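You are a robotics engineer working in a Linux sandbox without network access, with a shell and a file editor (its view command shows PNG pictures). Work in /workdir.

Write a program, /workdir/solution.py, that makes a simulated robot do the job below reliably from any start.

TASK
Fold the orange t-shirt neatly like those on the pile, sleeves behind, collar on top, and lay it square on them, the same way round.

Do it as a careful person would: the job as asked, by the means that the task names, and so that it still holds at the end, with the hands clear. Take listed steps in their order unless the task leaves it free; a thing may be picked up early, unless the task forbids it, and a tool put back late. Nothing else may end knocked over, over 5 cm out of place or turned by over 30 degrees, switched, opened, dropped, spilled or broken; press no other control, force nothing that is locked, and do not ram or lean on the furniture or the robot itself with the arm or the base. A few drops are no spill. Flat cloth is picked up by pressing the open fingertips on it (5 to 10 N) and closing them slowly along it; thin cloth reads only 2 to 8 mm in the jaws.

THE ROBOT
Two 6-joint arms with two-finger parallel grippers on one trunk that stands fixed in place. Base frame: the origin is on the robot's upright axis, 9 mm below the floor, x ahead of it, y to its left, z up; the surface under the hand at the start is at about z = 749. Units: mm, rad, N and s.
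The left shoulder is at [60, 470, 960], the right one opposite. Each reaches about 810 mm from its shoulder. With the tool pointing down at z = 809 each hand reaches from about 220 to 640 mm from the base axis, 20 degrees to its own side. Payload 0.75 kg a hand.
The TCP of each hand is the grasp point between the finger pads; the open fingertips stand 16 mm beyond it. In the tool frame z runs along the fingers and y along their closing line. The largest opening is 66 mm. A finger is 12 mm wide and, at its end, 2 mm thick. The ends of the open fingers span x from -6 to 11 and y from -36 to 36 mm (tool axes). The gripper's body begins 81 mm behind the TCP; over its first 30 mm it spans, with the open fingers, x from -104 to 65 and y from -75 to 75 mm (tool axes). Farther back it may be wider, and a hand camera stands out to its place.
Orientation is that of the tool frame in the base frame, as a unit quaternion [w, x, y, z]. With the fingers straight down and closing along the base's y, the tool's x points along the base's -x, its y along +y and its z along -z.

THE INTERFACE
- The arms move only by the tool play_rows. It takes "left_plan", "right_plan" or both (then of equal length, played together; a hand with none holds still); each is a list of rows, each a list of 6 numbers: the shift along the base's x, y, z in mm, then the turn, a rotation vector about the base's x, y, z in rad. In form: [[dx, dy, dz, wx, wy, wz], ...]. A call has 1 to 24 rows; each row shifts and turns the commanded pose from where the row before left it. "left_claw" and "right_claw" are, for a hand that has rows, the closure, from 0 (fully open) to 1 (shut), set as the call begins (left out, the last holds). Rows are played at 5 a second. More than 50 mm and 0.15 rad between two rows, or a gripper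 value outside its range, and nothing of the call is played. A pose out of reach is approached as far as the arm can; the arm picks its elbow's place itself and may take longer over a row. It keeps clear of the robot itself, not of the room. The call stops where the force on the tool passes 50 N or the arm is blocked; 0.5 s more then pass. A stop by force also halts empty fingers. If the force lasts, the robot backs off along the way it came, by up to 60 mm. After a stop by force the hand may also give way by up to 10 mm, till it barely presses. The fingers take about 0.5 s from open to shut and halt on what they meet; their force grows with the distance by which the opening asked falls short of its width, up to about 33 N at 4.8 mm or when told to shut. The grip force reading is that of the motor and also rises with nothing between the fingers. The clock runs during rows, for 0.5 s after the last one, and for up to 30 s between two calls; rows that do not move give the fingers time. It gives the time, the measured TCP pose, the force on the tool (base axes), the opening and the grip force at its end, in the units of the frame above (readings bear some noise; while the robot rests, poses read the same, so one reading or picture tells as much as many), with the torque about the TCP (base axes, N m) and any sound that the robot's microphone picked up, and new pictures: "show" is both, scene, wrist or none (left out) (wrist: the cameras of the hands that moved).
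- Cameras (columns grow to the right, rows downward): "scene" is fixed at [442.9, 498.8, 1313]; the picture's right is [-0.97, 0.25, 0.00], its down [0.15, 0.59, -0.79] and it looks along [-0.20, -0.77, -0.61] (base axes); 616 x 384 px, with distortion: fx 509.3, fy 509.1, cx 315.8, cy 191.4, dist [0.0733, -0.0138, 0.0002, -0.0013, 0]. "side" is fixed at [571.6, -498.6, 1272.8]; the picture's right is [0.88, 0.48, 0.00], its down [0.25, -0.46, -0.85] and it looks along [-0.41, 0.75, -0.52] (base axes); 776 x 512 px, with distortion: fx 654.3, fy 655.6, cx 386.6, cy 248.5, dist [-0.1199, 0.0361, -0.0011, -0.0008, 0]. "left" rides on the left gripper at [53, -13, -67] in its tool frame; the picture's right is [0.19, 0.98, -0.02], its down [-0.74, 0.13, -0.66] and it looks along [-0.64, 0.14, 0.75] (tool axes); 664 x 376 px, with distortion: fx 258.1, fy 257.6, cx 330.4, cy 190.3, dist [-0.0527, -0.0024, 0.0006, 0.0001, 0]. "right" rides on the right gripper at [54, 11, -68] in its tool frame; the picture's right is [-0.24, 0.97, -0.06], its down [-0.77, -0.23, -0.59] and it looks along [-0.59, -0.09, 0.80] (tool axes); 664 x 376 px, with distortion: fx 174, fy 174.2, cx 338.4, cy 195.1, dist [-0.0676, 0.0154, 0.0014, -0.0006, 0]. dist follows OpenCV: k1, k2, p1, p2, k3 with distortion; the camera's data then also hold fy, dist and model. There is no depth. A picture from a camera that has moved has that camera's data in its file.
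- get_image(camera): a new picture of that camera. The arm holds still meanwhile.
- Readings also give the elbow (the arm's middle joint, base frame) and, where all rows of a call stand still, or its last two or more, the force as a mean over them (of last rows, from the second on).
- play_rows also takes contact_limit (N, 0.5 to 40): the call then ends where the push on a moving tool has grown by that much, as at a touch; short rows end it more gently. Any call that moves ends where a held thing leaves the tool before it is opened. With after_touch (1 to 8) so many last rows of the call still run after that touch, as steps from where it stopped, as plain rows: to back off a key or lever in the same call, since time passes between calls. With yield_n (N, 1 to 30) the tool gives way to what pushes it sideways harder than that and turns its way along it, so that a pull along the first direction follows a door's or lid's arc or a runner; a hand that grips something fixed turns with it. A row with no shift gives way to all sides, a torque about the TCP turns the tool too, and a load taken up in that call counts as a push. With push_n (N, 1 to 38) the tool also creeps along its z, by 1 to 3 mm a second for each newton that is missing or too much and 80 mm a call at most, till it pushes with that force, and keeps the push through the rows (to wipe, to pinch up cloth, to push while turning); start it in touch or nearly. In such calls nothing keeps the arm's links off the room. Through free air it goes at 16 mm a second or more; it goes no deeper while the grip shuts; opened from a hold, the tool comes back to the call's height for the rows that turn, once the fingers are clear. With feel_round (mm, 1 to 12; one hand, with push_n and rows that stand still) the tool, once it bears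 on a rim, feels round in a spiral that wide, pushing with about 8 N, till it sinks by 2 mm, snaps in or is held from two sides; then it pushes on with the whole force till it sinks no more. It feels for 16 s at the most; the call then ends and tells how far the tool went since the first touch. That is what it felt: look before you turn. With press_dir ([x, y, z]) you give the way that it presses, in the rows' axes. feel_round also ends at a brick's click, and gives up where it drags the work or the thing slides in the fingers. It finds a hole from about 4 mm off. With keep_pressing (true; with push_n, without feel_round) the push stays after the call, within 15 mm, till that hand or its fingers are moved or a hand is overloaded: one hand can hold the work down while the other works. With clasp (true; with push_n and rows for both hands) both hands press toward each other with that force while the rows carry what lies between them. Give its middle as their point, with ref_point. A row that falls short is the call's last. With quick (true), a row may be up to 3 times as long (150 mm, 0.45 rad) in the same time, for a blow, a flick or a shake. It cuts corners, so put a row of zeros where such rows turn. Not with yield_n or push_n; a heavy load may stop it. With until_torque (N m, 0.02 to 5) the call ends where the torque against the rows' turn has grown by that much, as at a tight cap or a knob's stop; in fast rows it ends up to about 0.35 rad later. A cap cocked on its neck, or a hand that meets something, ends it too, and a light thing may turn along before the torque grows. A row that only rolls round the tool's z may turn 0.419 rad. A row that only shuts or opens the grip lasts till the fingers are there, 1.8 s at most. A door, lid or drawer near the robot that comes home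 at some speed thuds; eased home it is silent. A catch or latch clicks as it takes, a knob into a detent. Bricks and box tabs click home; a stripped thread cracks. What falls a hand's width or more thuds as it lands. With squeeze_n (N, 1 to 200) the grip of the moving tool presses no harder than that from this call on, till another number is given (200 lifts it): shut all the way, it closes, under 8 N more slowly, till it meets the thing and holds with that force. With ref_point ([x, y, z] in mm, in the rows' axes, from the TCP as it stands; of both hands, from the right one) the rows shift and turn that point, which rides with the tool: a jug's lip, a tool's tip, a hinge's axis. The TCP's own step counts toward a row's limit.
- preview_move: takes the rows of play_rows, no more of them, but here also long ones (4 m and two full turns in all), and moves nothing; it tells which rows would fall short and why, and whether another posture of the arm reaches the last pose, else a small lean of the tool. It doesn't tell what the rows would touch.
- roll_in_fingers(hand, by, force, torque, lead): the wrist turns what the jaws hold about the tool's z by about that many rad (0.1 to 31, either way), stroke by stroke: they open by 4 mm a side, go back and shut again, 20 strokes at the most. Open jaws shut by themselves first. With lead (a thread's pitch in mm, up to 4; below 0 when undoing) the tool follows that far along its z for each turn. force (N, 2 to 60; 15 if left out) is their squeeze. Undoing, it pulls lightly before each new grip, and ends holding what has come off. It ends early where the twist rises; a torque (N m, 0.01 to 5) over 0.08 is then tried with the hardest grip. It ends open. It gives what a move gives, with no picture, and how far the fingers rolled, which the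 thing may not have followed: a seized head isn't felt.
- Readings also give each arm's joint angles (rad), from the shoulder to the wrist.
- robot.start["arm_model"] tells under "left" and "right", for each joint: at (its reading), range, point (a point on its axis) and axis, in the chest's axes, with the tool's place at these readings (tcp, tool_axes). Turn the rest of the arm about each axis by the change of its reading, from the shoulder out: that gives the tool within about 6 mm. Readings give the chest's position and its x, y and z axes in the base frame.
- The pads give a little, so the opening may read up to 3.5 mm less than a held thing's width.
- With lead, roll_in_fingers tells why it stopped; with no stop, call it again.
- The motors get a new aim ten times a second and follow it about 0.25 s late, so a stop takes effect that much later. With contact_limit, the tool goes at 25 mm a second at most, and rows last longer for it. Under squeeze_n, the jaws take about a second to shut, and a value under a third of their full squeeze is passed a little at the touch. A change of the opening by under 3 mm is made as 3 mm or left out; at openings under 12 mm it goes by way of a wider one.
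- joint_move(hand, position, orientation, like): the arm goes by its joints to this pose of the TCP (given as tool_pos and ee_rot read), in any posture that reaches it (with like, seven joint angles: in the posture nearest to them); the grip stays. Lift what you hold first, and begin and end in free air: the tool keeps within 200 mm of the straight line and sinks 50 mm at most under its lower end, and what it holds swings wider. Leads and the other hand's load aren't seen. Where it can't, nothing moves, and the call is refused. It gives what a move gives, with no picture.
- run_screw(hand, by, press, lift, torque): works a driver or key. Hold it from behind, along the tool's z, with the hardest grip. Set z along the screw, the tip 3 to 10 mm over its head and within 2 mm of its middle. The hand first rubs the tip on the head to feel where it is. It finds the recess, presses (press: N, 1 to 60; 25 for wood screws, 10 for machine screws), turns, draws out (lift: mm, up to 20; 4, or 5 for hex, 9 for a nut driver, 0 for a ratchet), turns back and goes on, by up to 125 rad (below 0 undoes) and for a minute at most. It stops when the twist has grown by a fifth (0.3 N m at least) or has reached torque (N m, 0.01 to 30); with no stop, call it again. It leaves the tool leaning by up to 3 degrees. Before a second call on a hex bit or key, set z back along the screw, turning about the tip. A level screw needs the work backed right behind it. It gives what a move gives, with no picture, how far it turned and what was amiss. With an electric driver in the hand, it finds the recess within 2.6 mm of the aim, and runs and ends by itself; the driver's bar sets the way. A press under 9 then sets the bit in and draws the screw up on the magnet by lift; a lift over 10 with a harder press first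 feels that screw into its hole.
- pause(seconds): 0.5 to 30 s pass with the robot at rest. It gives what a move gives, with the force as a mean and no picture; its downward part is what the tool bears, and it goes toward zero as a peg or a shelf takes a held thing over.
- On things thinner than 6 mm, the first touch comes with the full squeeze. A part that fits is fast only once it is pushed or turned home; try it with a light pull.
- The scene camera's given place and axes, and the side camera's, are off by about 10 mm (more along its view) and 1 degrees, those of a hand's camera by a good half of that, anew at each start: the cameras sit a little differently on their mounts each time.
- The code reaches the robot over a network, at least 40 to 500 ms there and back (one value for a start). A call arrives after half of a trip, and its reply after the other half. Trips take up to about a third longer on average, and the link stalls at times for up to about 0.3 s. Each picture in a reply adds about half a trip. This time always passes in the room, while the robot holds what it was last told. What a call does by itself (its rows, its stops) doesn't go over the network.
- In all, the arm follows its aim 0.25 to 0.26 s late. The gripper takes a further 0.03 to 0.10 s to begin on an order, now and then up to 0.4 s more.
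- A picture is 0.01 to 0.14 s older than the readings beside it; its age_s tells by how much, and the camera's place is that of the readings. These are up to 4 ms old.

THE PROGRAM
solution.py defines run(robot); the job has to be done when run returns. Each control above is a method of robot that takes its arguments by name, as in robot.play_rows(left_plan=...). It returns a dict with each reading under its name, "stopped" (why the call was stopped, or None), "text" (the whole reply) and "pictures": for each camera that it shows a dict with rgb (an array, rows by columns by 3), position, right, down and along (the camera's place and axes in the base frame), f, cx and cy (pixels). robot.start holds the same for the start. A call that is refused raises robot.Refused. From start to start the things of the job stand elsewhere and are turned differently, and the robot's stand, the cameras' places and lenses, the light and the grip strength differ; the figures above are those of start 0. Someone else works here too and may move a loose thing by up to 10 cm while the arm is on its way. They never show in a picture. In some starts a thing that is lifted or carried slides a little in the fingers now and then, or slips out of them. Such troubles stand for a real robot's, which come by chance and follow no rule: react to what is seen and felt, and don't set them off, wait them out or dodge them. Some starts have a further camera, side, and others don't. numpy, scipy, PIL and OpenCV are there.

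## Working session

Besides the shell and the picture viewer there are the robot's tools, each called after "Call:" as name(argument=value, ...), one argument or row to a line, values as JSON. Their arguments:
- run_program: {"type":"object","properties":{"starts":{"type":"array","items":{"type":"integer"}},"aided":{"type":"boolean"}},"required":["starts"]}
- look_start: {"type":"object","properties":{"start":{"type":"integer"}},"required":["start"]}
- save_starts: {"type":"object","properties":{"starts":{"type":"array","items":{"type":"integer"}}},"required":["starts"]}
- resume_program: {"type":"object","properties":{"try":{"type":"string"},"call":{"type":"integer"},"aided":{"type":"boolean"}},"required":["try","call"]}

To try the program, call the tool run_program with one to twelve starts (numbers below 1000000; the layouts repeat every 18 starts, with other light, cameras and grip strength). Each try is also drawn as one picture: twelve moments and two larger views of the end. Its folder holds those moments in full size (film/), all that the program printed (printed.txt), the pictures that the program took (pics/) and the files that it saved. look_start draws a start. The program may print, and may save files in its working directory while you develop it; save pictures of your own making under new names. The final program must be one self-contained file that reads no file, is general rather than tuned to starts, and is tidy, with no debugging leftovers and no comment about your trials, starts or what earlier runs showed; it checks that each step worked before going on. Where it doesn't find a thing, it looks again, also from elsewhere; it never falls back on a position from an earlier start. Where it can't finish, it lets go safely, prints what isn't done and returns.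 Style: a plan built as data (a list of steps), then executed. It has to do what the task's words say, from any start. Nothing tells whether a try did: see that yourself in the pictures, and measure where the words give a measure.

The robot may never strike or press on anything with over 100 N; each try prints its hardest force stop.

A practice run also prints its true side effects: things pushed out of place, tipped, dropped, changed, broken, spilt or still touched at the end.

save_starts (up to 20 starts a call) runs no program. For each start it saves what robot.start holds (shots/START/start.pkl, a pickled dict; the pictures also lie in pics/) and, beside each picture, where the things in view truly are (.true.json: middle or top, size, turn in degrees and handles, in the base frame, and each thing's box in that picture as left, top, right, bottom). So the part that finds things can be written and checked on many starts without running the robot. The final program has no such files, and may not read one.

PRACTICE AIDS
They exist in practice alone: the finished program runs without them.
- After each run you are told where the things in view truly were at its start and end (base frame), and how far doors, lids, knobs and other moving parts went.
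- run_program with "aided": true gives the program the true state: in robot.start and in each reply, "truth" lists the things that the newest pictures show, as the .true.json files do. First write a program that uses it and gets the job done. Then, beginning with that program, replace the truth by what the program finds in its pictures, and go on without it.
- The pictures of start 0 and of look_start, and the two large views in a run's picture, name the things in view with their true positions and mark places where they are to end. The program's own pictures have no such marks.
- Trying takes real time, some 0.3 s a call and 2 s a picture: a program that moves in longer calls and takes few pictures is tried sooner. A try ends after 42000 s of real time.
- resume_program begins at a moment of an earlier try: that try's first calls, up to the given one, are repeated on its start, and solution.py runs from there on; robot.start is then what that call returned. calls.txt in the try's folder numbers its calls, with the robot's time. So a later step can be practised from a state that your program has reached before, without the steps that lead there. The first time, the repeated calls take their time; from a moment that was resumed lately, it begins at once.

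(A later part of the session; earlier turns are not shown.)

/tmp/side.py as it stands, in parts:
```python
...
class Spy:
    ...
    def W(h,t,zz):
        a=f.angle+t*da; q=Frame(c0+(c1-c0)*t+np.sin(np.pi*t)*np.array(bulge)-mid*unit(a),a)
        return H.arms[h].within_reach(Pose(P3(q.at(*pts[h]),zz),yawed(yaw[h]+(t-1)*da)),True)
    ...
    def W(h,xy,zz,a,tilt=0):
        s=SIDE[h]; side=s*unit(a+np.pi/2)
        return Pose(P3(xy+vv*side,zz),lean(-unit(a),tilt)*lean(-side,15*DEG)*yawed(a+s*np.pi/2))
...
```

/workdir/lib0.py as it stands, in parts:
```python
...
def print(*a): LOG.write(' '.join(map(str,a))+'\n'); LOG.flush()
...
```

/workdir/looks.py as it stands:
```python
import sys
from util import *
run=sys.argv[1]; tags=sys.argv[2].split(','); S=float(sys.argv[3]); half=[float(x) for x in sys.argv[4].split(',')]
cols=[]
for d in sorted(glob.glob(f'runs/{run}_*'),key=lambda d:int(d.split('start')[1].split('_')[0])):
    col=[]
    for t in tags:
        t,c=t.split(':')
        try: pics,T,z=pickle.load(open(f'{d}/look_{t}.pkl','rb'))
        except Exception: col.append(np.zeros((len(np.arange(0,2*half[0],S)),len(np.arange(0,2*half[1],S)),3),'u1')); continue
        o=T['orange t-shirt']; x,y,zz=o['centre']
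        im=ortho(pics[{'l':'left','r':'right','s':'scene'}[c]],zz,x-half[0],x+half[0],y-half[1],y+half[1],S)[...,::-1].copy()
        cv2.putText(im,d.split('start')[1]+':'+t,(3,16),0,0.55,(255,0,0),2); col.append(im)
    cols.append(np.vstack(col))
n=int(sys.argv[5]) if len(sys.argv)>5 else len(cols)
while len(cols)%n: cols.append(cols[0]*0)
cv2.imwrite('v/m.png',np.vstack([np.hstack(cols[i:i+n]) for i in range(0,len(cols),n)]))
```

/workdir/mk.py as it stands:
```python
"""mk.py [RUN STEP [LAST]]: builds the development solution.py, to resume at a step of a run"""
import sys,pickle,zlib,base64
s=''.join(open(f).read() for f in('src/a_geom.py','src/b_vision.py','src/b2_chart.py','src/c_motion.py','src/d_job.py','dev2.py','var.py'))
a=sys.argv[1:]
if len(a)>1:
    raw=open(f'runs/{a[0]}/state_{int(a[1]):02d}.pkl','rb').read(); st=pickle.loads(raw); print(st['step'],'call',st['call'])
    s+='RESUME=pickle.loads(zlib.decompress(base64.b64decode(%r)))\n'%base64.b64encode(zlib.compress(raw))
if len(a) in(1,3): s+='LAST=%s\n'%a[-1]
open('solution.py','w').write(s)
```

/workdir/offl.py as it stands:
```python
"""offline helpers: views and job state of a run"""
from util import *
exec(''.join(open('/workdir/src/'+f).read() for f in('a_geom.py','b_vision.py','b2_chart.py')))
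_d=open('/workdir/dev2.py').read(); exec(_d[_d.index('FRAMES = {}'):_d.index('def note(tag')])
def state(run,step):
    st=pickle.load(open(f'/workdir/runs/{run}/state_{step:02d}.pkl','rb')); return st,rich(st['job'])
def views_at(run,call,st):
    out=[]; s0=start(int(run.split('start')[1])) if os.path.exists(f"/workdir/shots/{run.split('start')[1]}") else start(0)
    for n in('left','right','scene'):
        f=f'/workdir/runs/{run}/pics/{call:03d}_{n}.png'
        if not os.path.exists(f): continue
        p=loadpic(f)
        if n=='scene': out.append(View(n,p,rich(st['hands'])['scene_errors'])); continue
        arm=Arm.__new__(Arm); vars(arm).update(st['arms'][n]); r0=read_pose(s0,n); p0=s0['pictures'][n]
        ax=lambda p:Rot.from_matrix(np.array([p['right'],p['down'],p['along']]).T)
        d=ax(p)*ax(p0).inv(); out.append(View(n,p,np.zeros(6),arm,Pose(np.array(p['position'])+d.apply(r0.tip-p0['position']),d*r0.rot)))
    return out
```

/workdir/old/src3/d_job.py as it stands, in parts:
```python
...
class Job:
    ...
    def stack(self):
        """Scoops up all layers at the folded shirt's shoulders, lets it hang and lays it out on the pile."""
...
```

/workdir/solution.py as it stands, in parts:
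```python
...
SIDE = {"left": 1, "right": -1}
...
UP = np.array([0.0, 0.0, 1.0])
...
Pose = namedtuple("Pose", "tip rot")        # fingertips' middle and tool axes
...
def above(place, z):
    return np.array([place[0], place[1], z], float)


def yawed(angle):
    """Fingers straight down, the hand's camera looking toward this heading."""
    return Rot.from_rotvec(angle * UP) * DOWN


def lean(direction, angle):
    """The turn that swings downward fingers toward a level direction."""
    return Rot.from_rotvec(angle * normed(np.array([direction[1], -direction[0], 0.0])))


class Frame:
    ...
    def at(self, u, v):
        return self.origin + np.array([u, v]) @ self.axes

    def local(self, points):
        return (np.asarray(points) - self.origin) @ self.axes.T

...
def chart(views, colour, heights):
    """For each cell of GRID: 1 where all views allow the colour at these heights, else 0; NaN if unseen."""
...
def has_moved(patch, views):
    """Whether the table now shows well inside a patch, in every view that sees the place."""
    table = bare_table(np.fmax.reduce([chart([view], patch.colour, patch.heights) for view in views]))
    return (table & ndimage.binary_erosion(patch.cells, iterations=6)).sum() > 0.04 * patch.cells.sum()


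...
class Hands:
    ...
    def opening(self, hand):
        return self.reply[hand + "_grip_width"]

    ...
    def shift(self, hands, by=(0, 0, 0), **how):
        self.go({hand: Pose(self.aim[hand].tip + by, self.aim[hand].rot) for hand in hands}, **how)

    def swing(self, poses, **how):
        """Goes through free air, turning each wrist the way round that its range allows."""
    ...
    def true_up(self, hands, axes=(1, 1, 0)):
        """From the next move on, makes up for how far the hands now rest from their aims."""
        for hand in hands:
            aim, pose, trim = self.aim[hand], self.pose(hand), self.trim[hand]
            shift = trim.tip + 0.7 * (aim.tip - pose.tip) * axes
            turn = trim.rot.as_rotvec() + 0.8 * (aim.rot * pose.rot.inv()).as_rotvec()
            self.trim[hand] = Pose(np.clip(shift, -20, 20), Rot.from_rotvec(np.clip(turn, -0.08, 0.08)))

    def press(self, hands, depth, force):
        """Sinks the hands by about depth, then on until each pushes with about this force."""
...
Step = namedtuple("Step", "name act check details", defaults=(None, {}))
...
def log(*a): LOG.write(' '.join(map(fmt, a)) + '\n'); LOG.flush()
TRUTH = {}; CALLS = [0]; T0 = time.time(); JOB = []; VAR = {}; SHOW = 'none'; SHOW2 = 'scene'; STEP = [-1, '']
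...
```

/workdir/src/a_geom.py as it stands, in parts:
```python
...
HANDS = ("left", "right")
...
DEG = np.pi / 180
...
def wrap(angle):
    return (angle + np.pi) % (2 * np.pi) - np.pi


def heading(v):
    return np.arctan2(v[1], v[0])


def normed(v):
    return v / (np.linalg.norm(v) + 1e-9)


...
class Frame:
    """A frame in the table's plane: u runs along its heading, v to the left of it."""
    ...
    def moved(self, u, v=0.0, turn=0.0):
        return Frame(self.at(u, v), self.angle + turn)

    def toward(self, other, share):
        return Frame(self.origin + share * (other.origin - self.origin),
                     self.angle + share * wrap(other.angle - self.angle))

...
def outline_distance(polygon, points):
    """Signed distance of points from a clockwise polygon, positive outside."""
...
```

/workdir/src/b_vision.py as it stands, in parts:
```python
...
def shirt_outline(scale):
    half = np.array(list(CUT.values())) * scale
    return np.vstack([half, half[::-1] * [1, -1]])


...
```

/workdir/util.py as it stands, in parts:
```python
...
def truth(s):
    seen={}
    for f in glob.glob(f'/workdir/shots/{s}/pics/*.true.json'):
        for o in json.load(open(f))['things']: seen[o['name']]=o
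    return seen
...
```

Call:
run_program(
  starts=[0,1,2,3,4,5,6,7,8,9,14,15],
  aided=true,
)

```text
start 0: the program ran to its end; ended at 95 s after 51 calls; force stops 0; side effects: none; picture: runs/022_start0/film.png
truly, at the start (base frame, mm): orange t-shirt middle [426.0, 54.0, 751.0], its own corners (two of the hem, then the upper outer ends) [[197.0, -117.0, 751.0], [191.0, 216.0, 751.0], [535.0, 309.0, 752.0], [545.0, -196.0, 752.0]], the middle of its top edge [628.0, 58.0, 751.0], 100% lying open; folded blue kids t-shirt middle [365.0, -447.0, 779.0]; folded teal kids t-shirt middle [362.0, -439.0, 759.0]
truly, at the end (base frame, mm): orange t-shirt middle [534.0, 120.0, 755.0], its own corners (two of the hem, then the upper outer ends) [[426.0, 329.0, 760.0], [739.0, 273.0, 751.0], [737.0, 138.0, 763.0], [290.0, -13.0, 751.0]], the middle of its top edge [552.0, -17.0, 751.0], 77% lying open
Could not fold in the near side: the fingers found no surface to press on.
Not done: fold in the near side; draw the shirt nearer; fold in the far side; make room for the pile; slide the pile within reach of both hands; fold the shirt in half on the pile; slide the pile back to its place.

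start 1: the program ran to its end; ended at 70 s after 27 calls; force stops 0; side effects: none; picture: runs/022_start1/film.png
truly, at the start (base frame, mm): orange t-shirt middle [454.0, 50.0, 741.0], its own corners (two of the hem, then the upper outer ends) [[183.0, -40.0, 740.0], [282.0, 278.0, 741.0], [639.0, 256.0, 741.0], [488.0, -225.0, 741.0]], the middle of its top edge [647.0, -11.0, 740.0], 100% lying open; folded blue kids t-shirt middle [322.0, -393.0, 769.0]; folded teal kids t-shirt middle [314.0, -390.0, 748.0]
truly, at the end (base frame, mm): orange t-shirt middle [454.0, 50.0, 741.0], its own corners (two of the hem, then the upper outer ends) [[183.0, -40.0, 740.0], [282.0, 278.0, 741.0], [639.0, 256.0, 741.0], [488.0, -225.0, 741.0]], the middle of its top edge [647.0, -11.0, 740.0], 100% lying open; folded blue kids t-shirt middle [322.0, -393.0, 769.0]; folded teal kids t-shirt middle [314.0, -390.0, 748.0]
Could not turn the shirt crosswise: the cloth was moved.
Not done: turn the shirt crosswise; fold in the near side; draw the shirt nearer; fold in the far side; make room for the pile; slide the pile within reach of both hands; fold the shirt in half on the pile; slide the pile back to its place.

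start 2: the program ran to its end; ended at 79 s after 32 calls; force stops 0; side effects: none; picture: runs/022_start2/film.png
truly, at the start (base frame, mm): orange t-shirt middle [434.0, 71.0, 735.0], its own corners (two of the hem, then the upper outer ends) [[217.0, -114.0, 735.0], [190.0, 218.0, 735.0], [528.0, 331.0, 736.0], [569.0, -172.0, 736.0]], the middle of its top edge [636.0, 87.0, 734.0], 100% lying open; folded blue kids t-shirt middle [395.0, -358.0, 763.0]
truly, at the end (base frame, mm): orange t-shirt middle [558.0, 109.0, 740.0], its own corners (two of the hem, then the upper outer ends) [[540.0, 301.0, 742.0], [730.0, 281.0, 735.0], [764.0, 74.0, 736.0], [539.0, -41.0, 745.0]], the middle of its top edge [534.0, -59.0, 734.0], 67% lying open; folded blue kids t-shirt middle [395.0, -358.0, 763.0]; folded teal kids t-shirt middle [387.0, -355.0, 743.0]
Could not fold in the near side: there is no cloth where it is to be gripped.
Not done: fold in the near side; draw the shirt nearer; fold in the far side; make room for the pile; slide the pile within reach of both hands; fold the shirt in half on the pile; slide the pile back to its place.

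start 3: the program ran to its end; ended at 121 s after 49 calls; force stops 0; side effects: none; picture: runs/022_start3/film.png
truly, at the start (base frame, mm): orange t-shirt middle [443.0, 148.0, 750.0], its own corners (two of the hem, then the upper outer ends) [[209.0, -16.0, 749.0], [213.0, 317.0, 750.0], [560.0, 399.0, 750.0], [554.0, -106.0, 750.0]], the middle of its top edge [645.0, 145.0, 749.0], 100% lying open; folded blue kids t-shirt middle [487.0, -297.0, 778.0]; folded teal kids t-shirt middle [479.0, -294.0, 757.0]
truly, at the end (base frame, mm): orange t-shirt middle [537.0, 119.0, 754.0], its own corners (two of the hem, then the upper outer ends) [[417.0, 328.0, 751.0], [736.0, 274.0, 750.0], [752.0, 149.0, 758.0], [294.0, -19.0, 751.0]], the middle of its top edge [558.0, -23.0, 749.0], 79% lying open; folded blue kids t-shirt middle [487.0, -297.0, 778.0]; folded teal kids t-shirt middle [479.0, -294.0, 757.0]
Could not fold in the near side: the fingers found no surface to press on.
Not done: fold in the near side; draw the shirt nearer; fold in the far side; make room for the pile; slide the pile within reach of both hands; fold the shirt in half on the pile; slide the pile back to its place.

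start 4: the program ran to its end; ended at 88 s after 44 calls; force stops 0; side effects: none; picture: runs/022_start4/film.png
truly, at the start (base frame, mm): orange t-shirt middle [419.0, 124.0, 732.0], its own corners (two of the hem, then the upper outer ends) [[185.0, -38.0, 732.0], [190.0, 295.0, 732.0], [538.0, 375.0, 733.0], [530.0, -130.0, 733.0]], the middle of its top edge [622.0, 121.0, 732.0], 100% lying open; folded blue kids t-shirt middle [522.0, -335.0, 760.0]; folded teal kids t-shirt middle [515.0, -329.0, 740.0]
truly, at the end (base frame, mm): orange t-shirt middle [525.0, 130.0, 735.0], its own corners (two of the hem, then the upper outer ends) [[409.0, 329.0, 740.0], [715.0, 294.0, 734.0], [743.0, 153.0, 731.0], [288.0, -12.0, 731.0]], the middle of its top edge [551.0, -26.0, 732.0], 82% lying open; folded blue kids t-shirt middle [522.0, -335.0, 760.0]; folded teal kids t-shirt middle [515.0, -329.0, 740.0]
truly, parts that move: socket switch turns from -7 (shut) to 7 (open) degrees: -7 at the start, -7 to -7 on the way, -7 at the end; second socket switch turns from -7 (shut) to 7 (open) degrees: 7 at the start, 7 to 7 on the way, 7 at the end
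Could not fold in the near side: the fingers closed on nothing.
Not done: fold in the near side; draw the shirt nearer; fold in the far side; make room for the pile; slide the pile within reach of both hands; fold the shirt in half on the pile; slide the pile back to its place.

start 5: the program ran to its end; ended at 141 s after 69 calls; force stops 0; side effects: none; picture: runs/022_start5/film.png
truly, at the start (base frame, mm): orange t-shirt middle [462.0, 50.0, 746.0], its own corners (two of the hem, then the upper outer ends) [[243.0, -133.0, 745.0], [219.0, 199.0, 746.0], [558.0, 310.0, 746.0], [595.0, -193.0, 746.0]], the middle of its top edge [664.0, 65.0, 745.0], 100% lying open; folded blue kids t-shirt middle [351.0, -357.0, 774.0]; folded teal kids t-shirt middle [344.0, -352.0, 753.0]
truly, at the end (base frame, mm): orange t-shirt middle [455.0, 84.0, 749.0], its own corners (two of the hem, then the upper outer ends) [[532.0, 281.0, 761.0], [691.0, 191.0, 745.0], [592.0, -67.0, 745.0], [372.0, -34.0, 762.0]], the middle of its top edge [341.0, -68.0, 745.0], 73% lying open; folded blue kids t-shirt middle [351.0, -357.0, 774.0]; folded teal kids t-shirt middle [344.0, -352.0, 753.0]
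Could not fold in the far side: the fingers closed on nothing.
Not done: fold in the far side; make room for the pile; slide the pile within reach of both hands; fold the shirt in half on the pile; slide the pile back to its place.

start 6: the program ran to its end; ended at 123 s after 54 calls; force stops 0; side effects: none; picture: runs/022_start6/film.png
truly, at the start (base frame, mm): orange t-shirt middle [437.0, 25.0, 751.0], its own corners (two of the hem, then the upper outer ends) [[194.0, -126.0, 750.0], [216.0, 206.0, 751.0], [567.0, 269.0, 751.0], [534.0, -234.0, 751.0]], the middle of its top edge [639.0, 12.0, 750.0], 100% lying open; folded blue kids t-shirt middle [414.0, -426.0, 779.0]; folded teal kids t-shirt middle [406.0, -428.0, 758.0]
truly, at the end (base frame, mm): orange t-shirt middle [483.0, 71.0, 753.0], its own corners (two of the hem, then the upper outer ends) [[550.0, 285.0, 772.0], [711.0, 194.0, 750.0], [601.0, -123.0, 759.0], [462.0, -32.0, 769.0]], the middle of its top edge [356.0, -85.0, 750.0], 76% lying open; folded blue kids t-shirt middle [414.0, -426.0, 779.0]; folded teal kids t-shirt middle [406.0, -428.0, 758.0]
truly, parts that move: socket switch turns from -7 (shut) to 7 (open) degrees: -7 at the start, -7 to -7 on the way, -7 at the end; second socket switch turns from -7 (shut) to 7 (open) degrees: 7 at the start, 7 to 7 on the way, 7 at the end
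Could not fold in the far side: the fingers closed on nothing.
Not done: fold in the far side; make room for the pile; slide the pile within reach of both hands; fold the shirt in half on the pile; slide the pile back to its place.

start 7: the program ran to its end; ended at 89 s after 38 calls; force stops 0; side effects: none; picture: runs/022_start7/film.png
truly, at the start (base frame, mm): orange t-shirt middle [428.0, 58.0, 741.0], its own corners (two of the hem, then the upper outer ends) [[202.0, -117.0, 741.0], [190.0, 216.0, 741.0], [533.0, 314.0, 742.0], [551.0, -190.0, 742.0]], the middle of its top edge [630.0, 65.0, 741.0], 100% lying open; folded blue kids t-shirt middle [352.0, -408.0, 769.0]; folded teal kids t-shirt middle [345.0, -404.0, 749.0]
truly, at the end (base frame, mm): orange t-shirt middle [492.0, 90.0, 742.0], its own corners (two of the hem, then the upper outer ends) [[393.0, 348.0, 741.0], [713.0, 269.0, 743.0], [702.0, -87.0, 743.0], [237.0, 45.0, 744.0]], the middle of its top edge [436.0, -102.0, 741.0], 100% lying open; folded blue kids t-shirt middle [352.0, -408.0, 769.0]; folded teal kids t-shirt middle [345.0, -404.0, 749.0]
truly, parts that move: socket switch turns from -7 (shut) to 7 (open) degrees: -7 at the start, -7 to -7 on the way, -7 at the end; second socket switch turns from -7 (shut) to 7 (open) degrees: 7 at the start, 7 to 7 on the way, 7 at the end
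Could not fold in the near side: the fingers closed on nothing.
Not done: fold in the near side; draw the shirt nearer; fold in the far side; make room for the pile; slide the pile within reach of both hands; fold the shirt in half on the pile; slide the pile back to its place.

start 8: the program ran to its end; ended at 90 s after 41 calls; force stops 0; side effects: none; picture: runs/022_start8/film.png
truly, at the start (base frame, mm): orange t-shirt middle [502.0, 137.0, 736.0], its own corners (two of the hem, then the upper outer ends) [[286.0, -49.0, 736.0], [256.0, 282.0, 736.0], [594.0, 398.0, 737.0], [638.0, -104.0, 737.0]], the middle of its top edge [704.0, 155.0, 736.0], 100% lying open; folded blue kids t-shirt middle [517.0, -346.0, 764.0]; folded teal kids t-shirt middle [511.0, -340.0, 744.0]
truly, at the end (base frame, mm): orange t-shirt middle [509.0, 120.0, 739.0], its own corners (two of the hem, then the upper outer ends) [[377.0, 341.0, 736.0], [702.0, 294.0, 736.0], [745.0, 88.0, 735.0], [256.0, 10.0, 738.0]], the middle of its top edge [514.0, -44.0, 736.0], 88% lying open; folded blue kids t-shirt middle [517.0, -346.0, 764.0]; folded teal kids t-shirt middle [511.0, -340.0, 744.0]
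Could not fold in the near side: the fingers closed on nothing.
Not done: fold in the near side; draw the shirt nearer; fold in the far side; make room for the pile; slide the pile within reach of both hands; fold the shirt in half on the pile; slide the pile back to its place.

start 9: the program ran to its end; ended at 138 s after 56 calls; force stops 0; side effects: none; picture: runs/022_start9/film.png
truly, at the start (base frame, mm): orange t-shirt middle [458.0, 109.0, 745.0], its own corners (two of the hem, then the upper outer ends) [[212.0, -35.0, 745.0], [243.0, 297.0, 745.0], [596.0, 349.0, 746.0], [548.0, -153.0, 746.0]], the middle of its top edge [660.0, 90.0, 745.0], 100% lying open; folded blue kids t-shirt middle [544.0, -319.0, 773.0]; folded teal kids t-shirt middle [540.0, -311.0, 753.0]
truly, at the end (base frame, mm): orange t-shirt middle [434.0, 46.0, 750.0], its own corners (two of the hem, then the upper outer ends) [[536.0, 230.0, 762.0], [685.0, 100.0, 745.0], [569.0, -104.0, 744.0], [347.0, -53.0, 764.0]], the middle of its top edge [305.0, -87.0, 745.0], 71% lying open; folded blue kids t-shirt middle [544.0, -319.0, 773.0]; folded teal kids t-shirt middle [540.0, -311.0, 753.0]
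Could not fold in the far side: the fingers closed on nothing.
Not done: fold in the far side; make room for the pile; slide the pile within reach of both hands; fold the shirt in half on the pile; slide the pile back to its place.

start 14: the program ran to its end; ended at 75 s after 30 calls; force stops 0; side effects: none; picture: runs/022_start14/film.png
truly, at the start (base frame, mm): orange t-shirt middle [468.0, 156.0, 744.0], its own corners (two of the hem, then the upper outer ends) [[334.0, -96.0, 743.0], [186.0, 202.0, 744.0], [458.0, 433.0, 744.0], [683.0, -19.0, 744.0]], the middle of its top edge [649.0, 246.0, 743.0], 100% lying open
truly, at the end (base frame, mm): orange t-shirt middle [530.0, 84.0, 748.0], its own corners (two of the hem, then the upper outer ends) [[494.0, 319.0, 745.0], [750.0, 112.0, 744.0], [755.0, 7.0, 745.0], [258.0, 27.0, 745.0]], the middle of its top edge [502.0, -80.0, 743.0], 82% lying open; folded blue kids t-shirt middle [450.0, -352.0, 772.0]; folded teal kids t-shirt middle [447.0, -345.0, 751.0]
Could not turn the shirt crosswise: it doesn't look right afterwards.
Not done: turn the shirt crosswise; fold in the near side; draw the shirt nearer; fold in the far side; make room for the pile; slide the pile within reach of both hands; fold the shirt in half on the pile; slide the pile back to its place.

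start 15: the program ran to its end; ended at 97 s after 42 calls; force stops 0; side effects: none; picture: runs/022_start15/film.png
truly, at the start (base frame, mm): orange t-shirt middle [513.0, 161.0, 743.0], its own corners (two of the hem, then the upper outer ends) [[299.0, -28.0, 742.0], [265.0, 303.0, 743.0], [600.0, 424.0, 743.0], [653.0, -78.0, 743.0]], the middle of its top edge [714.0, 182.0, 742.0], 100% lying open; folded blue kids t-shirt middle [615.0, -296.0, 771.0]; folded teal kids t-shirt middle [606.0, -295.0, 750.0]
truly, at the end (base frame, mm): orange t-shirt middle [566.0, 115.0, 749.0], its own corners (two of the hem, then the upper outer ends) [[543.0, 304.0, 747.0], [735.0, 294.0, 742.0], [772.0, 90.0, 743.0], [553.0, -33.0, 752.0]], the middle of its top edge [546.0, -50.0, 742.0], 66% lying open; folded blue kids t-shirt middle [615.0, -296.0, 771.0]; folded teal kids t-shirt middle [606.0, -295.0, 750.0]
Could not fold in the near side: there is no cloth where it is to be gripped.
Not done: fold in the near side; draw the shirt nearer; fold in the far side; make room for the pile; slide the pile within reach of both hands; fold the shirt in half on the pile; slide the pile back to its place.
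```

```bash
cd /workdir; ./sm 022 'shirt|TROUBLE' | sed 's/TROUBLE //g; s/\[1000 1000\] //g; s/the fingers //g; s/|check @[0-9]*//g' | cut -c1-230; python looks.py 022 2shirt:l 2.6 290,290 6; ./lg runs/022_start7/log.txt 150 | sed -n '/turn the shirt cross/,/TROUBLE/p' | grep -v TRUE | sed 's/<[a-z_<]*//'
```

```text
0 shirt [590 297] -102 22 @16|closed on nothing @20|shirt [613 316] -123 [148 102 ] 20 @25|short row 12: the arm would meet the robot's body; short by 11 mm @26|short row 1: the arm would meet the robot's body; short by 7.0 mm @27
1 the cloth was moved @10|shirt [233 119 ] -17 2.9 @15|the cloth was moved @16|shirt [234 119] -17 3.3 @21|the cloth was moved @22|shirt [233 119] -17 3.0 @27
2 shirt [591 301] -101 20 @15|shirt [565 306] -98 [89 87] 9.0 @24|closed on nothing @27|shirt [564 425] -97 [67 80] 20 @32
3 shirt [582 301 ] -100 24 @15|closed on nothing @18|shirt [595 320] -116 [142 131] 22 @23|short row 2: the arm would meet the robot's body; short by 14 mm @25|short row 1: the arm would meet the robot's body; short by 7.0 mm @26|
4 shirt [585 302] -102 24 @16|closed on nothing @21|shirt [583 310] -105 [152 215] 21 @26|closed on nothing @30|shirt [580 312] -105 [152 215] 21 @35|closed on nothing @39|shirt [569 325] -101 [142 227] 20 @44
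5 shirt [587 297] -100 18 @16|shirt [564 302] -100 [89 79] 8.8 @26|closed on nothing @30|shirt [569 338] -100 [85 74] 21 @35|shirt [474 288] -111 [70 121] 9.5 @42|closed on nothing @46|shirt [524 338] -120 [58 76] 12 @51|closed on
6 shirt [590 307] -102 5.6 @16|shirt [561 315] -102 [72 77] 4.9 @24|shirt [501 305] -117 [78 78] 4.0 @30|closed on nothing @33|shirt [524 302 ] -119 [75 72] 6.0 @38|closed on nothing @41|shirt [547 287] -119 [81 79] 9.5 @46|closed
7 shirt [585 305] -102 6.6 @14|closed on nothing @17|shirt [577 302] -104 [586 133] 5.8 @22|closed on nothing @25|shirt [560 314] -103 [129 273] 5.9 @30|closed on nothing @33|shirt [548 314] -104 [135 274] 5.8 @38
8 shirt [581 306] -100 20 @15|closed on nothing @18|shirt [557 329] -96 [130 261] 18 @23|closed on nothing @27|shirt [549 323] -99 [139 247] 18 @32|closed on nothing @36|shirt [532 335] -97 [135 260] 18 @41
9 shirt [591 295] -102 18 @14|shirt [554 370] -98 [56 95] 9.3 @23|shirt [498 263] -118 [60 121] 14 @29|closed on nothing @32|shirt [521 257] -126 [58 87] 12 @37|closed on nothing @42|shirt [554 245] -134 [70 57] 13 @47|closed on n
14 shirt [522 366] -83 18 @18|shirt [525 364] -91 14 @23|shirt [635 239] -117 20 @30
15 shirt [594 301] -101 18 @16|shirt [558 308] -93 [77 115 ] 7.7 @24|closed on nothing @28|shirt [563 309] -94 [82 110] 7.7 @33|closed on nothing @37|shirt [518 391] -85 [23 128] 10 @42
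# STEP turn the shirt crosswise @9 t28
10 swing l aim [290 148 797] err [-2.1 7.3 2.2] z [0 0 -100] q [-2 50 97] Fz 0.7 w 40.0
10 swing r aim [473 -81 797] err [-4.3 -3.7 -0.5] z [0 0 -100] q [1 77 -79] Fz 1.6 w 40.0
11 press l aim [290 148 735] err [0.3 -0.4 5.6] z [0 0 -100] q [-2 40 98] Fz 6.2 w 40.2
11 press r aim [473 -81 735] err [2.7 0.5 5.2] z [0 0 -100] q [-0 68 -79] Fz 8.3 w 40.0
12 slide_shirt l aim [669 188 735] err [1.1 -7.1 9.5] z [27 -62 -74] q [47 48 -77] Fz 10.6 w 40.0
12 slide_shirt r aim [374 71 735] err [11.3 -4.1 7.2] z [30 11 -95] q [-19 52 58] Fz 8.4 w 40.2
13 shift l aim [669 188 805] err [-3.8 -5.6 -20.3] z [27 -62 -74] q [44 52 -72] Fz -3.7 w 40.0
13 shift r aim [374 71 805] err [2 -3.3 -19.4] z [31 13 -94] q [-18 57 56] Fz -2.3 w 40.0
14 swing l aim [340 305 1037] err [6.3 -1.6 0.1] z [4 -4 -100] q [1 86 -13] Fz 1.0 w 65.9
14 swing r aim [340 -115 1037] err [-0.8 0 -11.3] z [4 4 -100] q [0 90 10] Fz -3.0 w 65.9
# shirt [585.8 305.3] -102.1 [1000 1000] 6.6 @14 t44
# STEP fold in the near side @14 t44
15 swing l aim [415 290 777] err [-8 1.7 2.7] z [0 0 -100] q [0 48 -72] Fz 2.4 w 46.1
15 swing r aim [288 44 777] err [-0.3 -9 -2.3] z [0 0 -100] q [1 70 -8] Fz 0.8 w 46.1
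16 press l aim [415 290 731] err [3.3 -1 8.8] z [0 0 -100] q [-1 41 -71] Fz 11.0 w 45.6
16 press r aim [288 44 731] err [2.7 1.9 8.6] z [0 0 -100] q [0 66 -8] Fz 10.6 w 45.9
17 shift l aim [415 290 732] err [5.8 -2.2 7.9] z [0 0 -100] q [-1 41 -71] Fz 9.0 w 0.0
17 shift r aim [288 44 732] err [5.1 3.7 7.2] z [0 0 -100] q [-0 66 -8] Fz 8.7 w 2.9
# TROUBLE the fingers closed on nothing @17 t50
```

View /workdir/v/m.png

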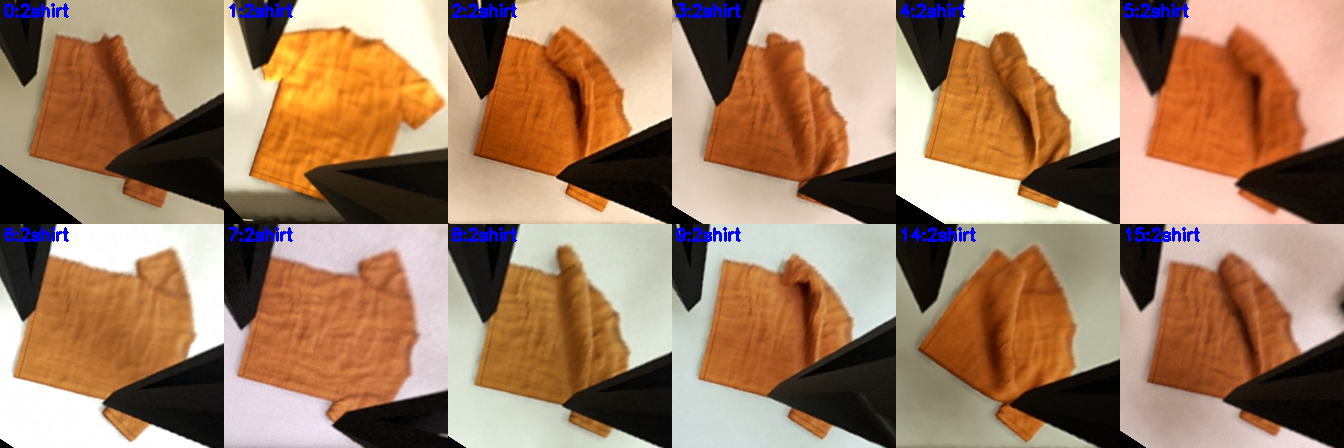

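```bash
cd /workdir && cat > fe.py <<'E'
from offl import *
class Sheet:
    def __init__(s,outline,h=18.,weight=None):
        g=np.stack(np.meshgrid(np.arange(2,450,h),np.arange(-14,15)*h,indexing='ij'),-1); ok=outline_distance(outline,g.reshape(-1,2)).reshape(g.shape[:2])<3
        idx=-np.ones(ok.shape,int); idx[ok]=np.arange(ok.sum()); s.P=P=g[ok]; n=len(P); T=[]
        for i in range(len(g)-1):
            for j in range(g.shape[1]-1):
                q=[idx[i,j],idx[i+1,j],idx[i+1,j+1],idx[i,j+1]]
                T+=[t for t in(np.delete(q,k) for k in range(4)) if min(t)>=0]
        D=np.array([[1,.25,0],[.25,1,0],[0,0,.3]]); K=np.zeros((2*n,2*n)); S=np.zeros((len(T),3,2*n))
        for e,t in enumerate(T):
            G=np.linalg.inv(np.c_[np.ones(3),P[t]])[1:]; B=np.zeros((3,6)); B[0,::2]=G[0];B[1,1::2]=G[1];B[2,::2]=G[1];B[2,1::2]=G[0]
            d=np.c_[2*t,2*t+1].ravel(); K[np.ix_(d,d)]+=B.T@D@B*h*h/4; S[e][:,d]=D@B
        C=P[np.array(T)].mean(1); s.Q=P[::3]; W=np.exp(-((s.Q[:,None]-C)**2).sum(2)/2/35**2); W/=W.sum(1)[:,None]
        s.M=np.einsum('qe,eki->qki',W,S)@np.linalg.pinv(K,1e-9); s.h=h
    def stress(s,a,b,twist,pull=0):
        P=s.P; r=P-(217,0); v=twist[:2]+twist[2]*np.c_[-r[:,1],r[:,0]]; f=-v/(np.linalg.norm(v,axis=1)[:,None]+1e-9)*s.h**2
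        w=[np.exp(-((P-p)**2).sum(1)/2/16**2) for p in(a,b)]; w=[x/x.sum() for x in w]; a,b=w[0]@P,w[1]@P
        e=normed(b-a); t=np.array([-e[1],e[0]]); F=f.sum(0); m=((P-a)[:,0]*f[:,1]-(P-a)[:,1]*f[:,0]).sum()
        fb=-m/np.linalg.norm(b-a)*t+e*(max(0,-F@e)+pull); fa=-F-fb
        x,y,z=(s.M@(f+np.outer(w[0],fa)+np.outer(w[1],fb)).ravel()).T; c=np.hypot((x-y)/2,z)-(x+y)/2
        return c.max(),s.Q[c.argmax()]
def shirt0(n):
    o=truth(n)['orange t-shirt']; oc=np.array(o['own_corners'])[:,:2]; hem=(oc[0]+oc[1])/2; return Frame(hem,heading(np.array(o['neck'][:2])-hem))
def twists(f,g,bulge=(0,0),n=4):
    f,g=f.moved(217),g.moved(217)
    return [np.r_[f.toward(g,t).axes@(g.origin-f.origin+np.pi*np.cos(np.pi*t)*np.array(bulge)),wrap(g.angle-f.angle)] for t in(np.arange(n)+.5)/n]
if __name__=='__main__':
    S=Sheet(shirt_outline(1))
    for name,g,bu,a,b in(('ccw',Frame((495,-130),np.pi/2),(20,40),(330,130),(75,-80)),('cw',Frame((592,305),-105*DEG),(20,50),(100,95),(275,-140))):
        for n in(0,3,4,6,8): print(name,n,[(round(c),q.round().tolist()) for c,q in(S.stress(a,b,t) for t in twists(shirt0(n),g,bu))])
    for a,b in(((330,130),(75,-80)),((390,110),(40,-130)),((400,0),(30,0)),((400,40),(30,-130)),((320,210),(40,-130)),((320,210),(320,-210)),((320,210),(150,-140)),((260,140),(260,-140)),((390,110),(200,-140)),((390,110),(40,0))):
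        print(a,b,[round(S.stress(a,b,np.array([x,y,1.]))[0]) for x,y in((0,0),(60,0),(-60,0),(0,60),(0,-60),(-120,0),(0,120))],round(S.stress(a,b,np.array([0,0,1.]),60000)[0]))
E
python fe.py | sed 's/\.0//g'
```

```text
ccw 0 [(277, [218, -162]), (377, [218, -162]), (367, [218, -162]), (228, [218, -162])]
ccw 3 [(346, [218, -162]), (414, [218, -162]), (287, [218, -162]), (177, [254, 144])]
ccw 4 [(340, [218, -162]), (425, [218, -162]), (331, [218, -162]), (153, [218, -162])]
ccw 6 [(229, [218, -162]), (336, [218, -162]), (360, [218, -162]), (249, [218, -162])]
ccw 8 [(294, [218, -162]), (337, [218, -162]), (200, [218, -162]), (258, [218, 162])]
cw 0 [(426, [182, 144]), (408, [182, 144]), (442, [182, 144]), (471, [182, 144])]
cw 3 [(489, [182, 144]), (472, [182, 144]), (461, [182, 144]), (489, [182, 144])]
cw 4 [(483, [182, 144]), (466, [182, 144]), (475, [182, 144]), (494, [182, 144])]
cw 6 [(367, [182, 144]), (365, [182, 144]), (415, [182, 144]), (457, [182, 144])]
cw 8 [(458, [182, 144]), (430, [182, 144]), (406, [182, 144]), (449, [182, 144])]
(330, 130) (75, -80) [286, 360, 220, 234, 369, 234, 253] 222
(390, 110) (40, -130) [392, 450, 261, 246, 423, 282, 322] 141
(400, 0) (30, 0) [254, 230, 218, 326, 300, 193, 368] 209
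(400, 40) (30, -130) [383, 375, 300, 330, 425, 318, 346] 214
(320, 210) (40, -130) [461, 629, 452, 322, 452, 500, 236] 305
(320, 210) (320, -210) [851, 512, 1090, 570, 908, 1218, 386] 606
(320, 210) (150, -140) [632, 421, 766, 440, 490, 832, 316] 281
(260, 140) (260, -140) [394, 323, 481, 349, 368, 515, 295] 343
(390, 110) (200, -140) [439, 269, 513, 416, 392, 545, 394] 444
(390, 110) (40, 0) [261, 280, 189, 247, 306, 170, 323] 195
```

```bash
cd /workdir && for k in 5 6 7 9; do echo "-- $k"; grep -B2 'closed on nothing' runs/022_start$k/log.txt | grep 'pinch' | grep -E ' w (0|-0)\.' | sed -E 's/ shift[a-z_<]*//; s/ t [0-9.]+//; s/ +/ /g; s/\. / /g' | cut -c1-130; done; echo; grep -h 'pinch<fold_side' runs/020_start{6,7,9}/log.txt | sed -E 's/ shift[a-z_<]*//; s/ t [0-9.]+//; s/ +/ /g; s/\. / /g' | cut -c1-130; grep -A1 '# shirt' runs/022_start7/log.txt | head -2 | sed 's/corners: .*top_z//' ; grep -A1 '# shirt' runs/022_start6/log.txt | sed -n 7,8p | sed 's/corners: .*top_z//'; ls runs/022_start7/pics | grep left.png | tr '\n' ' '; ls runs/022_start6/pics | grep left.png | tr '\n' ' '
```

```text
-- 5
30 l aim [394 283 739.] err [0.3 0.1 6.7] rot [-0.2 0.1 -0.6] z [ 0 0 -100.] q [ -1 35 -70.] Fz 11.0 w 0.0 455
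30 r aim [274 33 739.] err [ 5.5 -0 4.6] rot [ 0.2 0 -0 ] z [ 0 0 -100.] q [ 1 63 -12.] Fz 10.8 w 0.0 455
46 l aim [608 182 744.] err [ 3.6 -4.3 8.2] rot [-1.4 -0.6 0 ] z [ -2 -64 -77.] q [ 45 59 -112.] Fz 6.8 w 0.0 598
46 r aim [578 -94 741.] err [-3.9 5.7 5.7] rot [0.7 0 1.1] z [ 14 35 -93.] q [ 19 51 -46.] Fz 11.4 w 0.0 598
55 l aim [640 212 744.] err [ 3.3 -1.1 3.6] rot [-0.2 -0.9 -0.3] z [ 53 33 -79.] q [-46 53 -67.] Fz 3.7 w 0.0 691
64 l aim [637 162 744.] err [ 6.4 -2.5 7.1] rot [-1.4 -1 0.2] z [ 16 -57 -81.] q [ 40 46 -111.] Fz 5.2 w 0.0 788
64 r aim [ 576 -108 742.] err [-1.6 6.8 4.4] rot [ 1 -0.3 0.7] z [ 14 27 -95.] q [ 13 53 -36.] Fz 9.5 w 0.0 788
-- 6
33 l aim [624 184 742.] err [ 5.5 -2.5 7.5] rot [-0.3 -0.9 -0.5] z [ 51 29 -81.] q [-43 59 -68.] Fz 7.7 w 0.0 520
41 l aim [643 178 742.] err [ 5.6 -3.8 7.3] rot [-0.4 -1.3 -0.4] z [ 55 20 -81.] q [-41 52 -71.] Fz 6.7 w 0.0 646
49 l aim [665 162 742.] err [ 5.6 -3.1 7 ] rot [-0.7 -1.4 -0.4] z [ 60 5 -80.] q [-37 42 -76.] Fz 7.9 w 0.0 772
-- 7
17 l aim [415 290 732.] err [ 5.8 -2.2 7.9] rot [-0.5 -0.2 -0.2] z [ 0 0 -100.] q [ -1 41 -71.] Fz 9.0 w 0.0 229
25 l aim [406 293 732.] err [ 7.4 -2.8 8.1] rot [-0.6 -1 -0.6] z [ 0 0 -100.] q [ -1 39 -73.] Fz 7.7 w 0.0 381
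33 l aim [389 303 732.] err [ 4.2 -0.7 8.1] rot [-0.4 -0.4 -0.4] z [ 0 0 -100.] q [ -1 37 -72.] Fz 7.7 w 0.0 525
-- 9
32 l aim [618 140 737.] err [ 4.6 -3.9 7.7] rot [-1.2 -0.6 -0.5] z [ 12 -55 -82.] q [ 40 46 -115.] Fz 9.0 w 0.0 549
32 r aim [ 553 -128 737.] err [ 1.9 -1.7 4.3] rot [ 0.3 0 -0.1] z [ 7 12 -99.] q [ 3 69 -27.] Fz 5.1 w 0.0 549
42 l aim [625 120 737.] err [ 6.1 -3 4 ] rot [-0.3 -0.9 -1.1] z [ 57 7 -82.] q [-39 39 -75.] Fz 6.2 w 0.0 650
42 r aim [ 526 -137 730.] err [ 3.9 -2.2 10.8] rot [ 0.8 -0.6 -0.6] z [ 0 0 -100.] q [ -1 74 -16.] Fz 7.5 w 0.0 650
51 l aim [636 95 737.] err [ 5.7 -0.3 3.7] rot [-0.2 -0.7 -0.4] z [ 60 -8 -80.] q [-36 30 -85.] Fz 6.6 w 0.0 752
51 r aim [ 501 -146 732.] err [ 8.3 -9.8 8.8] rot [ 0.3 -0.3 -1 ] z [ 0 0 -100.] q [-1 68 -7.] Fz 11.0 w 0.0 752

# shirt [585.8 305.3] -102.1 [1000. 1000.] 6.6 @14 t44
   TRUE orange t-shi {centre: [541,76,742],: 748,own_corners: [[436,335,741],[753,263,743],[762,-82,742],[269,18,743]],lies_open: 1,neck: [498,-119,741]}
# shirt [501.8 305.1] -117.6 [78.7 78.4] 4.0 @30 t72
   TRUE orange t-shi {centre: [423,82,753],: 775,own_corners: [[481,302,768],[648,220,753],[561,-121,752],[405,-25,770]],lies_open: 0.78,neck: [297,-80,750]}
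000_left.png 001_left.png 002_left.png 003_left.png 005_left.png 006_left.png 008_left.png 009_left.png 010_left.png 011_left.png 012_left.png 017_left.png 018_left.png 026_left.png 027_left.png 035_left.png 036_left.png 044_left.png 000_left.png 001_left.png 002_left.png 003_left.png 005_left.png 006_left.png 008_left.png 009_left.png 010_left.png 011_left.png 012_left.png 019_left.png 020_left.png 027_left.png 028_left.png 034_left.png 035_left.png 043_left.png 044_left.png 052_left.png 053_left.png 061_left.png 
```

```bash
cd /workdir && cat mont.py | head -5; python - <<'E'
import cv2,numpy as np
f=['022_start7/pics/018_left','022_start7/pics/027_left','022_start6/pics/035_left']
cv2.imwrite('v/m.png',np.hstack([cv2.resize(cv2.imread(f'runs/{x}.png'),(440,250),interpolation=cv2.INTER_AREA) for x in f]))
from offl import *
for r in('020_start7','022_start7','020_start6','022_start6'):
    st,_=state(r,3); print(r,[st['arms'][h]['errors'].round(1).tolist() for h in HANDS][0])
E
grep -h 'shift<pinch' runs/020_start{6,7}/log.txt | sed -E 's/ shift[a-z_<]*//; s/ t [0-9.]+//; s/ +/ /g; s/\. / /g' | cut -c1-130; grep -h VAR runs/020_start{6,7}/log.txt
```

```text
import sys,cv2,numpy as np,glob,os
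def mont(files,out,cols=3,w=560):
    ims=[]
    for f in files:
        im=cv2.imread(f); im=cv2.resize(im,(w,int(w*0.6)),interpolation=cv2.INTER_AREA)
020_start7 [-0.4, -0.0, -0.1, -1.3, -0.7, 4.3, -0.1, -0.3, -0.1, -3.0, -1.0, -9.7, 5.1, 10.0, -0.2, -0.2, 0.1]
022_start7 [-0.4, -0.1, -0.0, -1.3, -0.7, 4.4, -0.1, -0.3, 0.1, -3.4, -0.8, -9.6, 5.1, 10.3, -0.2, -0.3, 0.1]
020_start6 [-0.3, -0.2, 0.0, -1.7, -0.7, 0.0, -0.1, -0.1, -0.6, -4.3, -0.1, -6.0, 0.4, 1.8, 0.1, -0.2, 0.0]
022_start6 [-0.4, -0.2, -0.0, -1.7, -0.8, -0.0, -0.1, -0.1, -0.7, -4.4, 0.1, -6.3, 0.2, 2.2, 0.1, -0.2, 0.0]
18 l aim [258 194 742.] err [ 1.6 -1.3 7.9] rot [-0.6 -0 -0.3] z [ 0 0 -100.] q [ -1 35 -38.] Fz 6.8 w 2.3 384
18 r aim [321 -75 742.] err [4.5 1.2 9.7] rot [ 0.6 -0.6 0.6] z [ 0 0 -100.] q [ 0 53 -36.] Fz 8.5 w 2.7 384
32 l aim [561 186 742.] err [ 4 -3.2 6 ] rot [-0.9 -0.8 0.5] z [ 0 0 -100.] q [ -1 72 -59.] Fz 8.5 w 2.3 827
32 r aim [492 -82 742.] err [1.8 4.6 7.8] rot [ 1 -0.1 0.4] z [ -0 2 -100.] q [ 2 74 -53.] Fz 10.4 w 3.4 827
49 l aim [288 154 741.] err [ 0.5 -0.6 10.1] rot [0.2 0.2 0.1] z [ -1 -21 -98.] q [ 15 29 -146.] Fz 8.2 w 4.2 1251
49 r aim [277 1 745.] err [2.7 3.7 8.6] rot [ 0.4 -0.3 0.1] z [ 2 21 -98.] q [ 7 42 -118.] Fz 6.8 w 3.8 1251
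66 l aim [574 126 767.] err [ 1.2 3.7 -1.2] rot [-0.1 -0.3 0.8] z [ 12 -62 -78.] q [47 44 3.] Fz 2.6 w 6.5 1606
66 r aim [567 7 769.] err [ 5.6 -3.4 -4.6] rot [ 0.5 0.1 -0.9] z [ 19 60 -78.] q [34 44 32.] Fz 1.8 w 5.3 1606
17 l aim [256 193 732.] err [ 1.2 -1 7.9] rot [-0.5 -0.4 -0.5] z [ 0 0 -100.] q [ -1 33 -32.] Fz 11.7 w 2.2 320
17 r aim [323 -76 732.] err [1.6 0.5 9.2] rot [ 0.3 -0.1 0.3] z [ 0 0 -100.] q [ -1 50 -28.] Fz 9.6 w 1.4 320
34 l aim [561 197 728.] err [ 5.8 -3 10.2] rot [-1 -0.6 0.1] z [ 0 0 -100.] q [ -1 70 -56.] Fz 9.3 w 2.6 873
34 r aim [492 -71 732.] err [2.4 5.5 8.2] rot [ 1.5 -0.3 -0.2] z [ -0 6 -100.] q [ 3 68 -45.] Fz 9.7 w 3.0 873
# VAR {'layout': 6, 'w': 46, 'a': 25, 'low': 15, 'cross': 'drag'}
# VAR {'layout': 7, 'w': 38, 'a': 20, 'low': 20, 'cross': 110}
```

View /workdir/v/m.png

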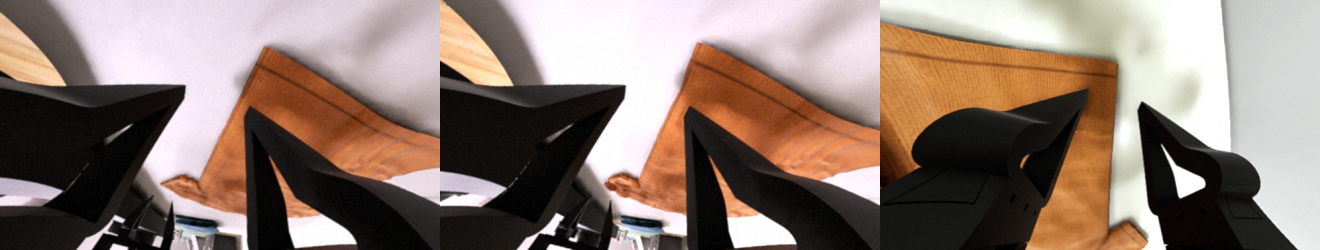

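```bash
cd /workdir && cat > x1.py <<'E'
def pinch_test(job):
    H=job.hands
    for k,(tilt,w,bite) in enumerate([(0,46,25),(3,46,25),(6,46,25),(9,46,25),(-2,46,25),(4,34,24),(8,40,28),(13,40,28)]):
        for h in HANDS:
            s=SIDE[h]; o=TRUTH['orange t-shirt']; oc=np.array(o['own_corners'])[:,:2]; hem=(oc[0]+oc[1])/2; f=Frame(hem,heading(np.array(o['neck'][:2])-hem))
            u=[110,195,150][k%3]; c0=np.array(o['centre'][:2])
            p=Pose(above(f.at(u,s*(166-bite+w/2)),job.table+40),lean(-s*f.axes[1],tilt*DEG)*yawed(f.angle))
            H.swing({h:p},opening=w); H.true_up([h]); H.press([h],46,9); H.shift([h],UP,opening=0,hold=2,pace=5); w1=H.opening(h)
            H.shift([h],22*UP); w2=H.opening(h); H.shift([h],opening=24); H.shift([h],40*UP,show='scene')
            o=TRUTH['orange t-shirt']; oc=np.array(o['own_corners'])[:,:2]; d=np.interp(u,(0,434),f.local([(oc[0]+oc[1])/2,o['neck'][:2]])[:,1])*s
            log('# P %s%d:%.1f,%.0f'%(h[0],tilt,w2,d))
_p0=_plan
def _plan(): return [_p0()[0],Step('pinch',pinch_test)]
E
python mk.py; cat x1.py >> solution.py; python - <<'E'
from offl import *
st,job=state('022_start1',2); V=views_at('022_start1',12,st); p=job['cloth']; print([v.name for v in V],has_moved(p,V),[has_moved(p,[v]) for v in V])
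sh=np.fmax.reduce([chart([v],p.colour,p.heights) for v in V]); im=np.zeros(sh.shape+(3,),'u1'); im[sh>.5]=(0,120,255); im[sh<=.5]=200; im[p.cells&~ndimage.binary_erosion(p.cells)]=(255,0,0)
cv2.imwrite('v/m.png',np.hstack([cv2.resize(v.rgb[...,::-1],(330,200)) for v in V]+[cv2.resize(im[::-1,::-1],(340,200))]))
E
```

```text
['left', 'right', 'scene'] True [np.True_, np.False_, np.False_]
```

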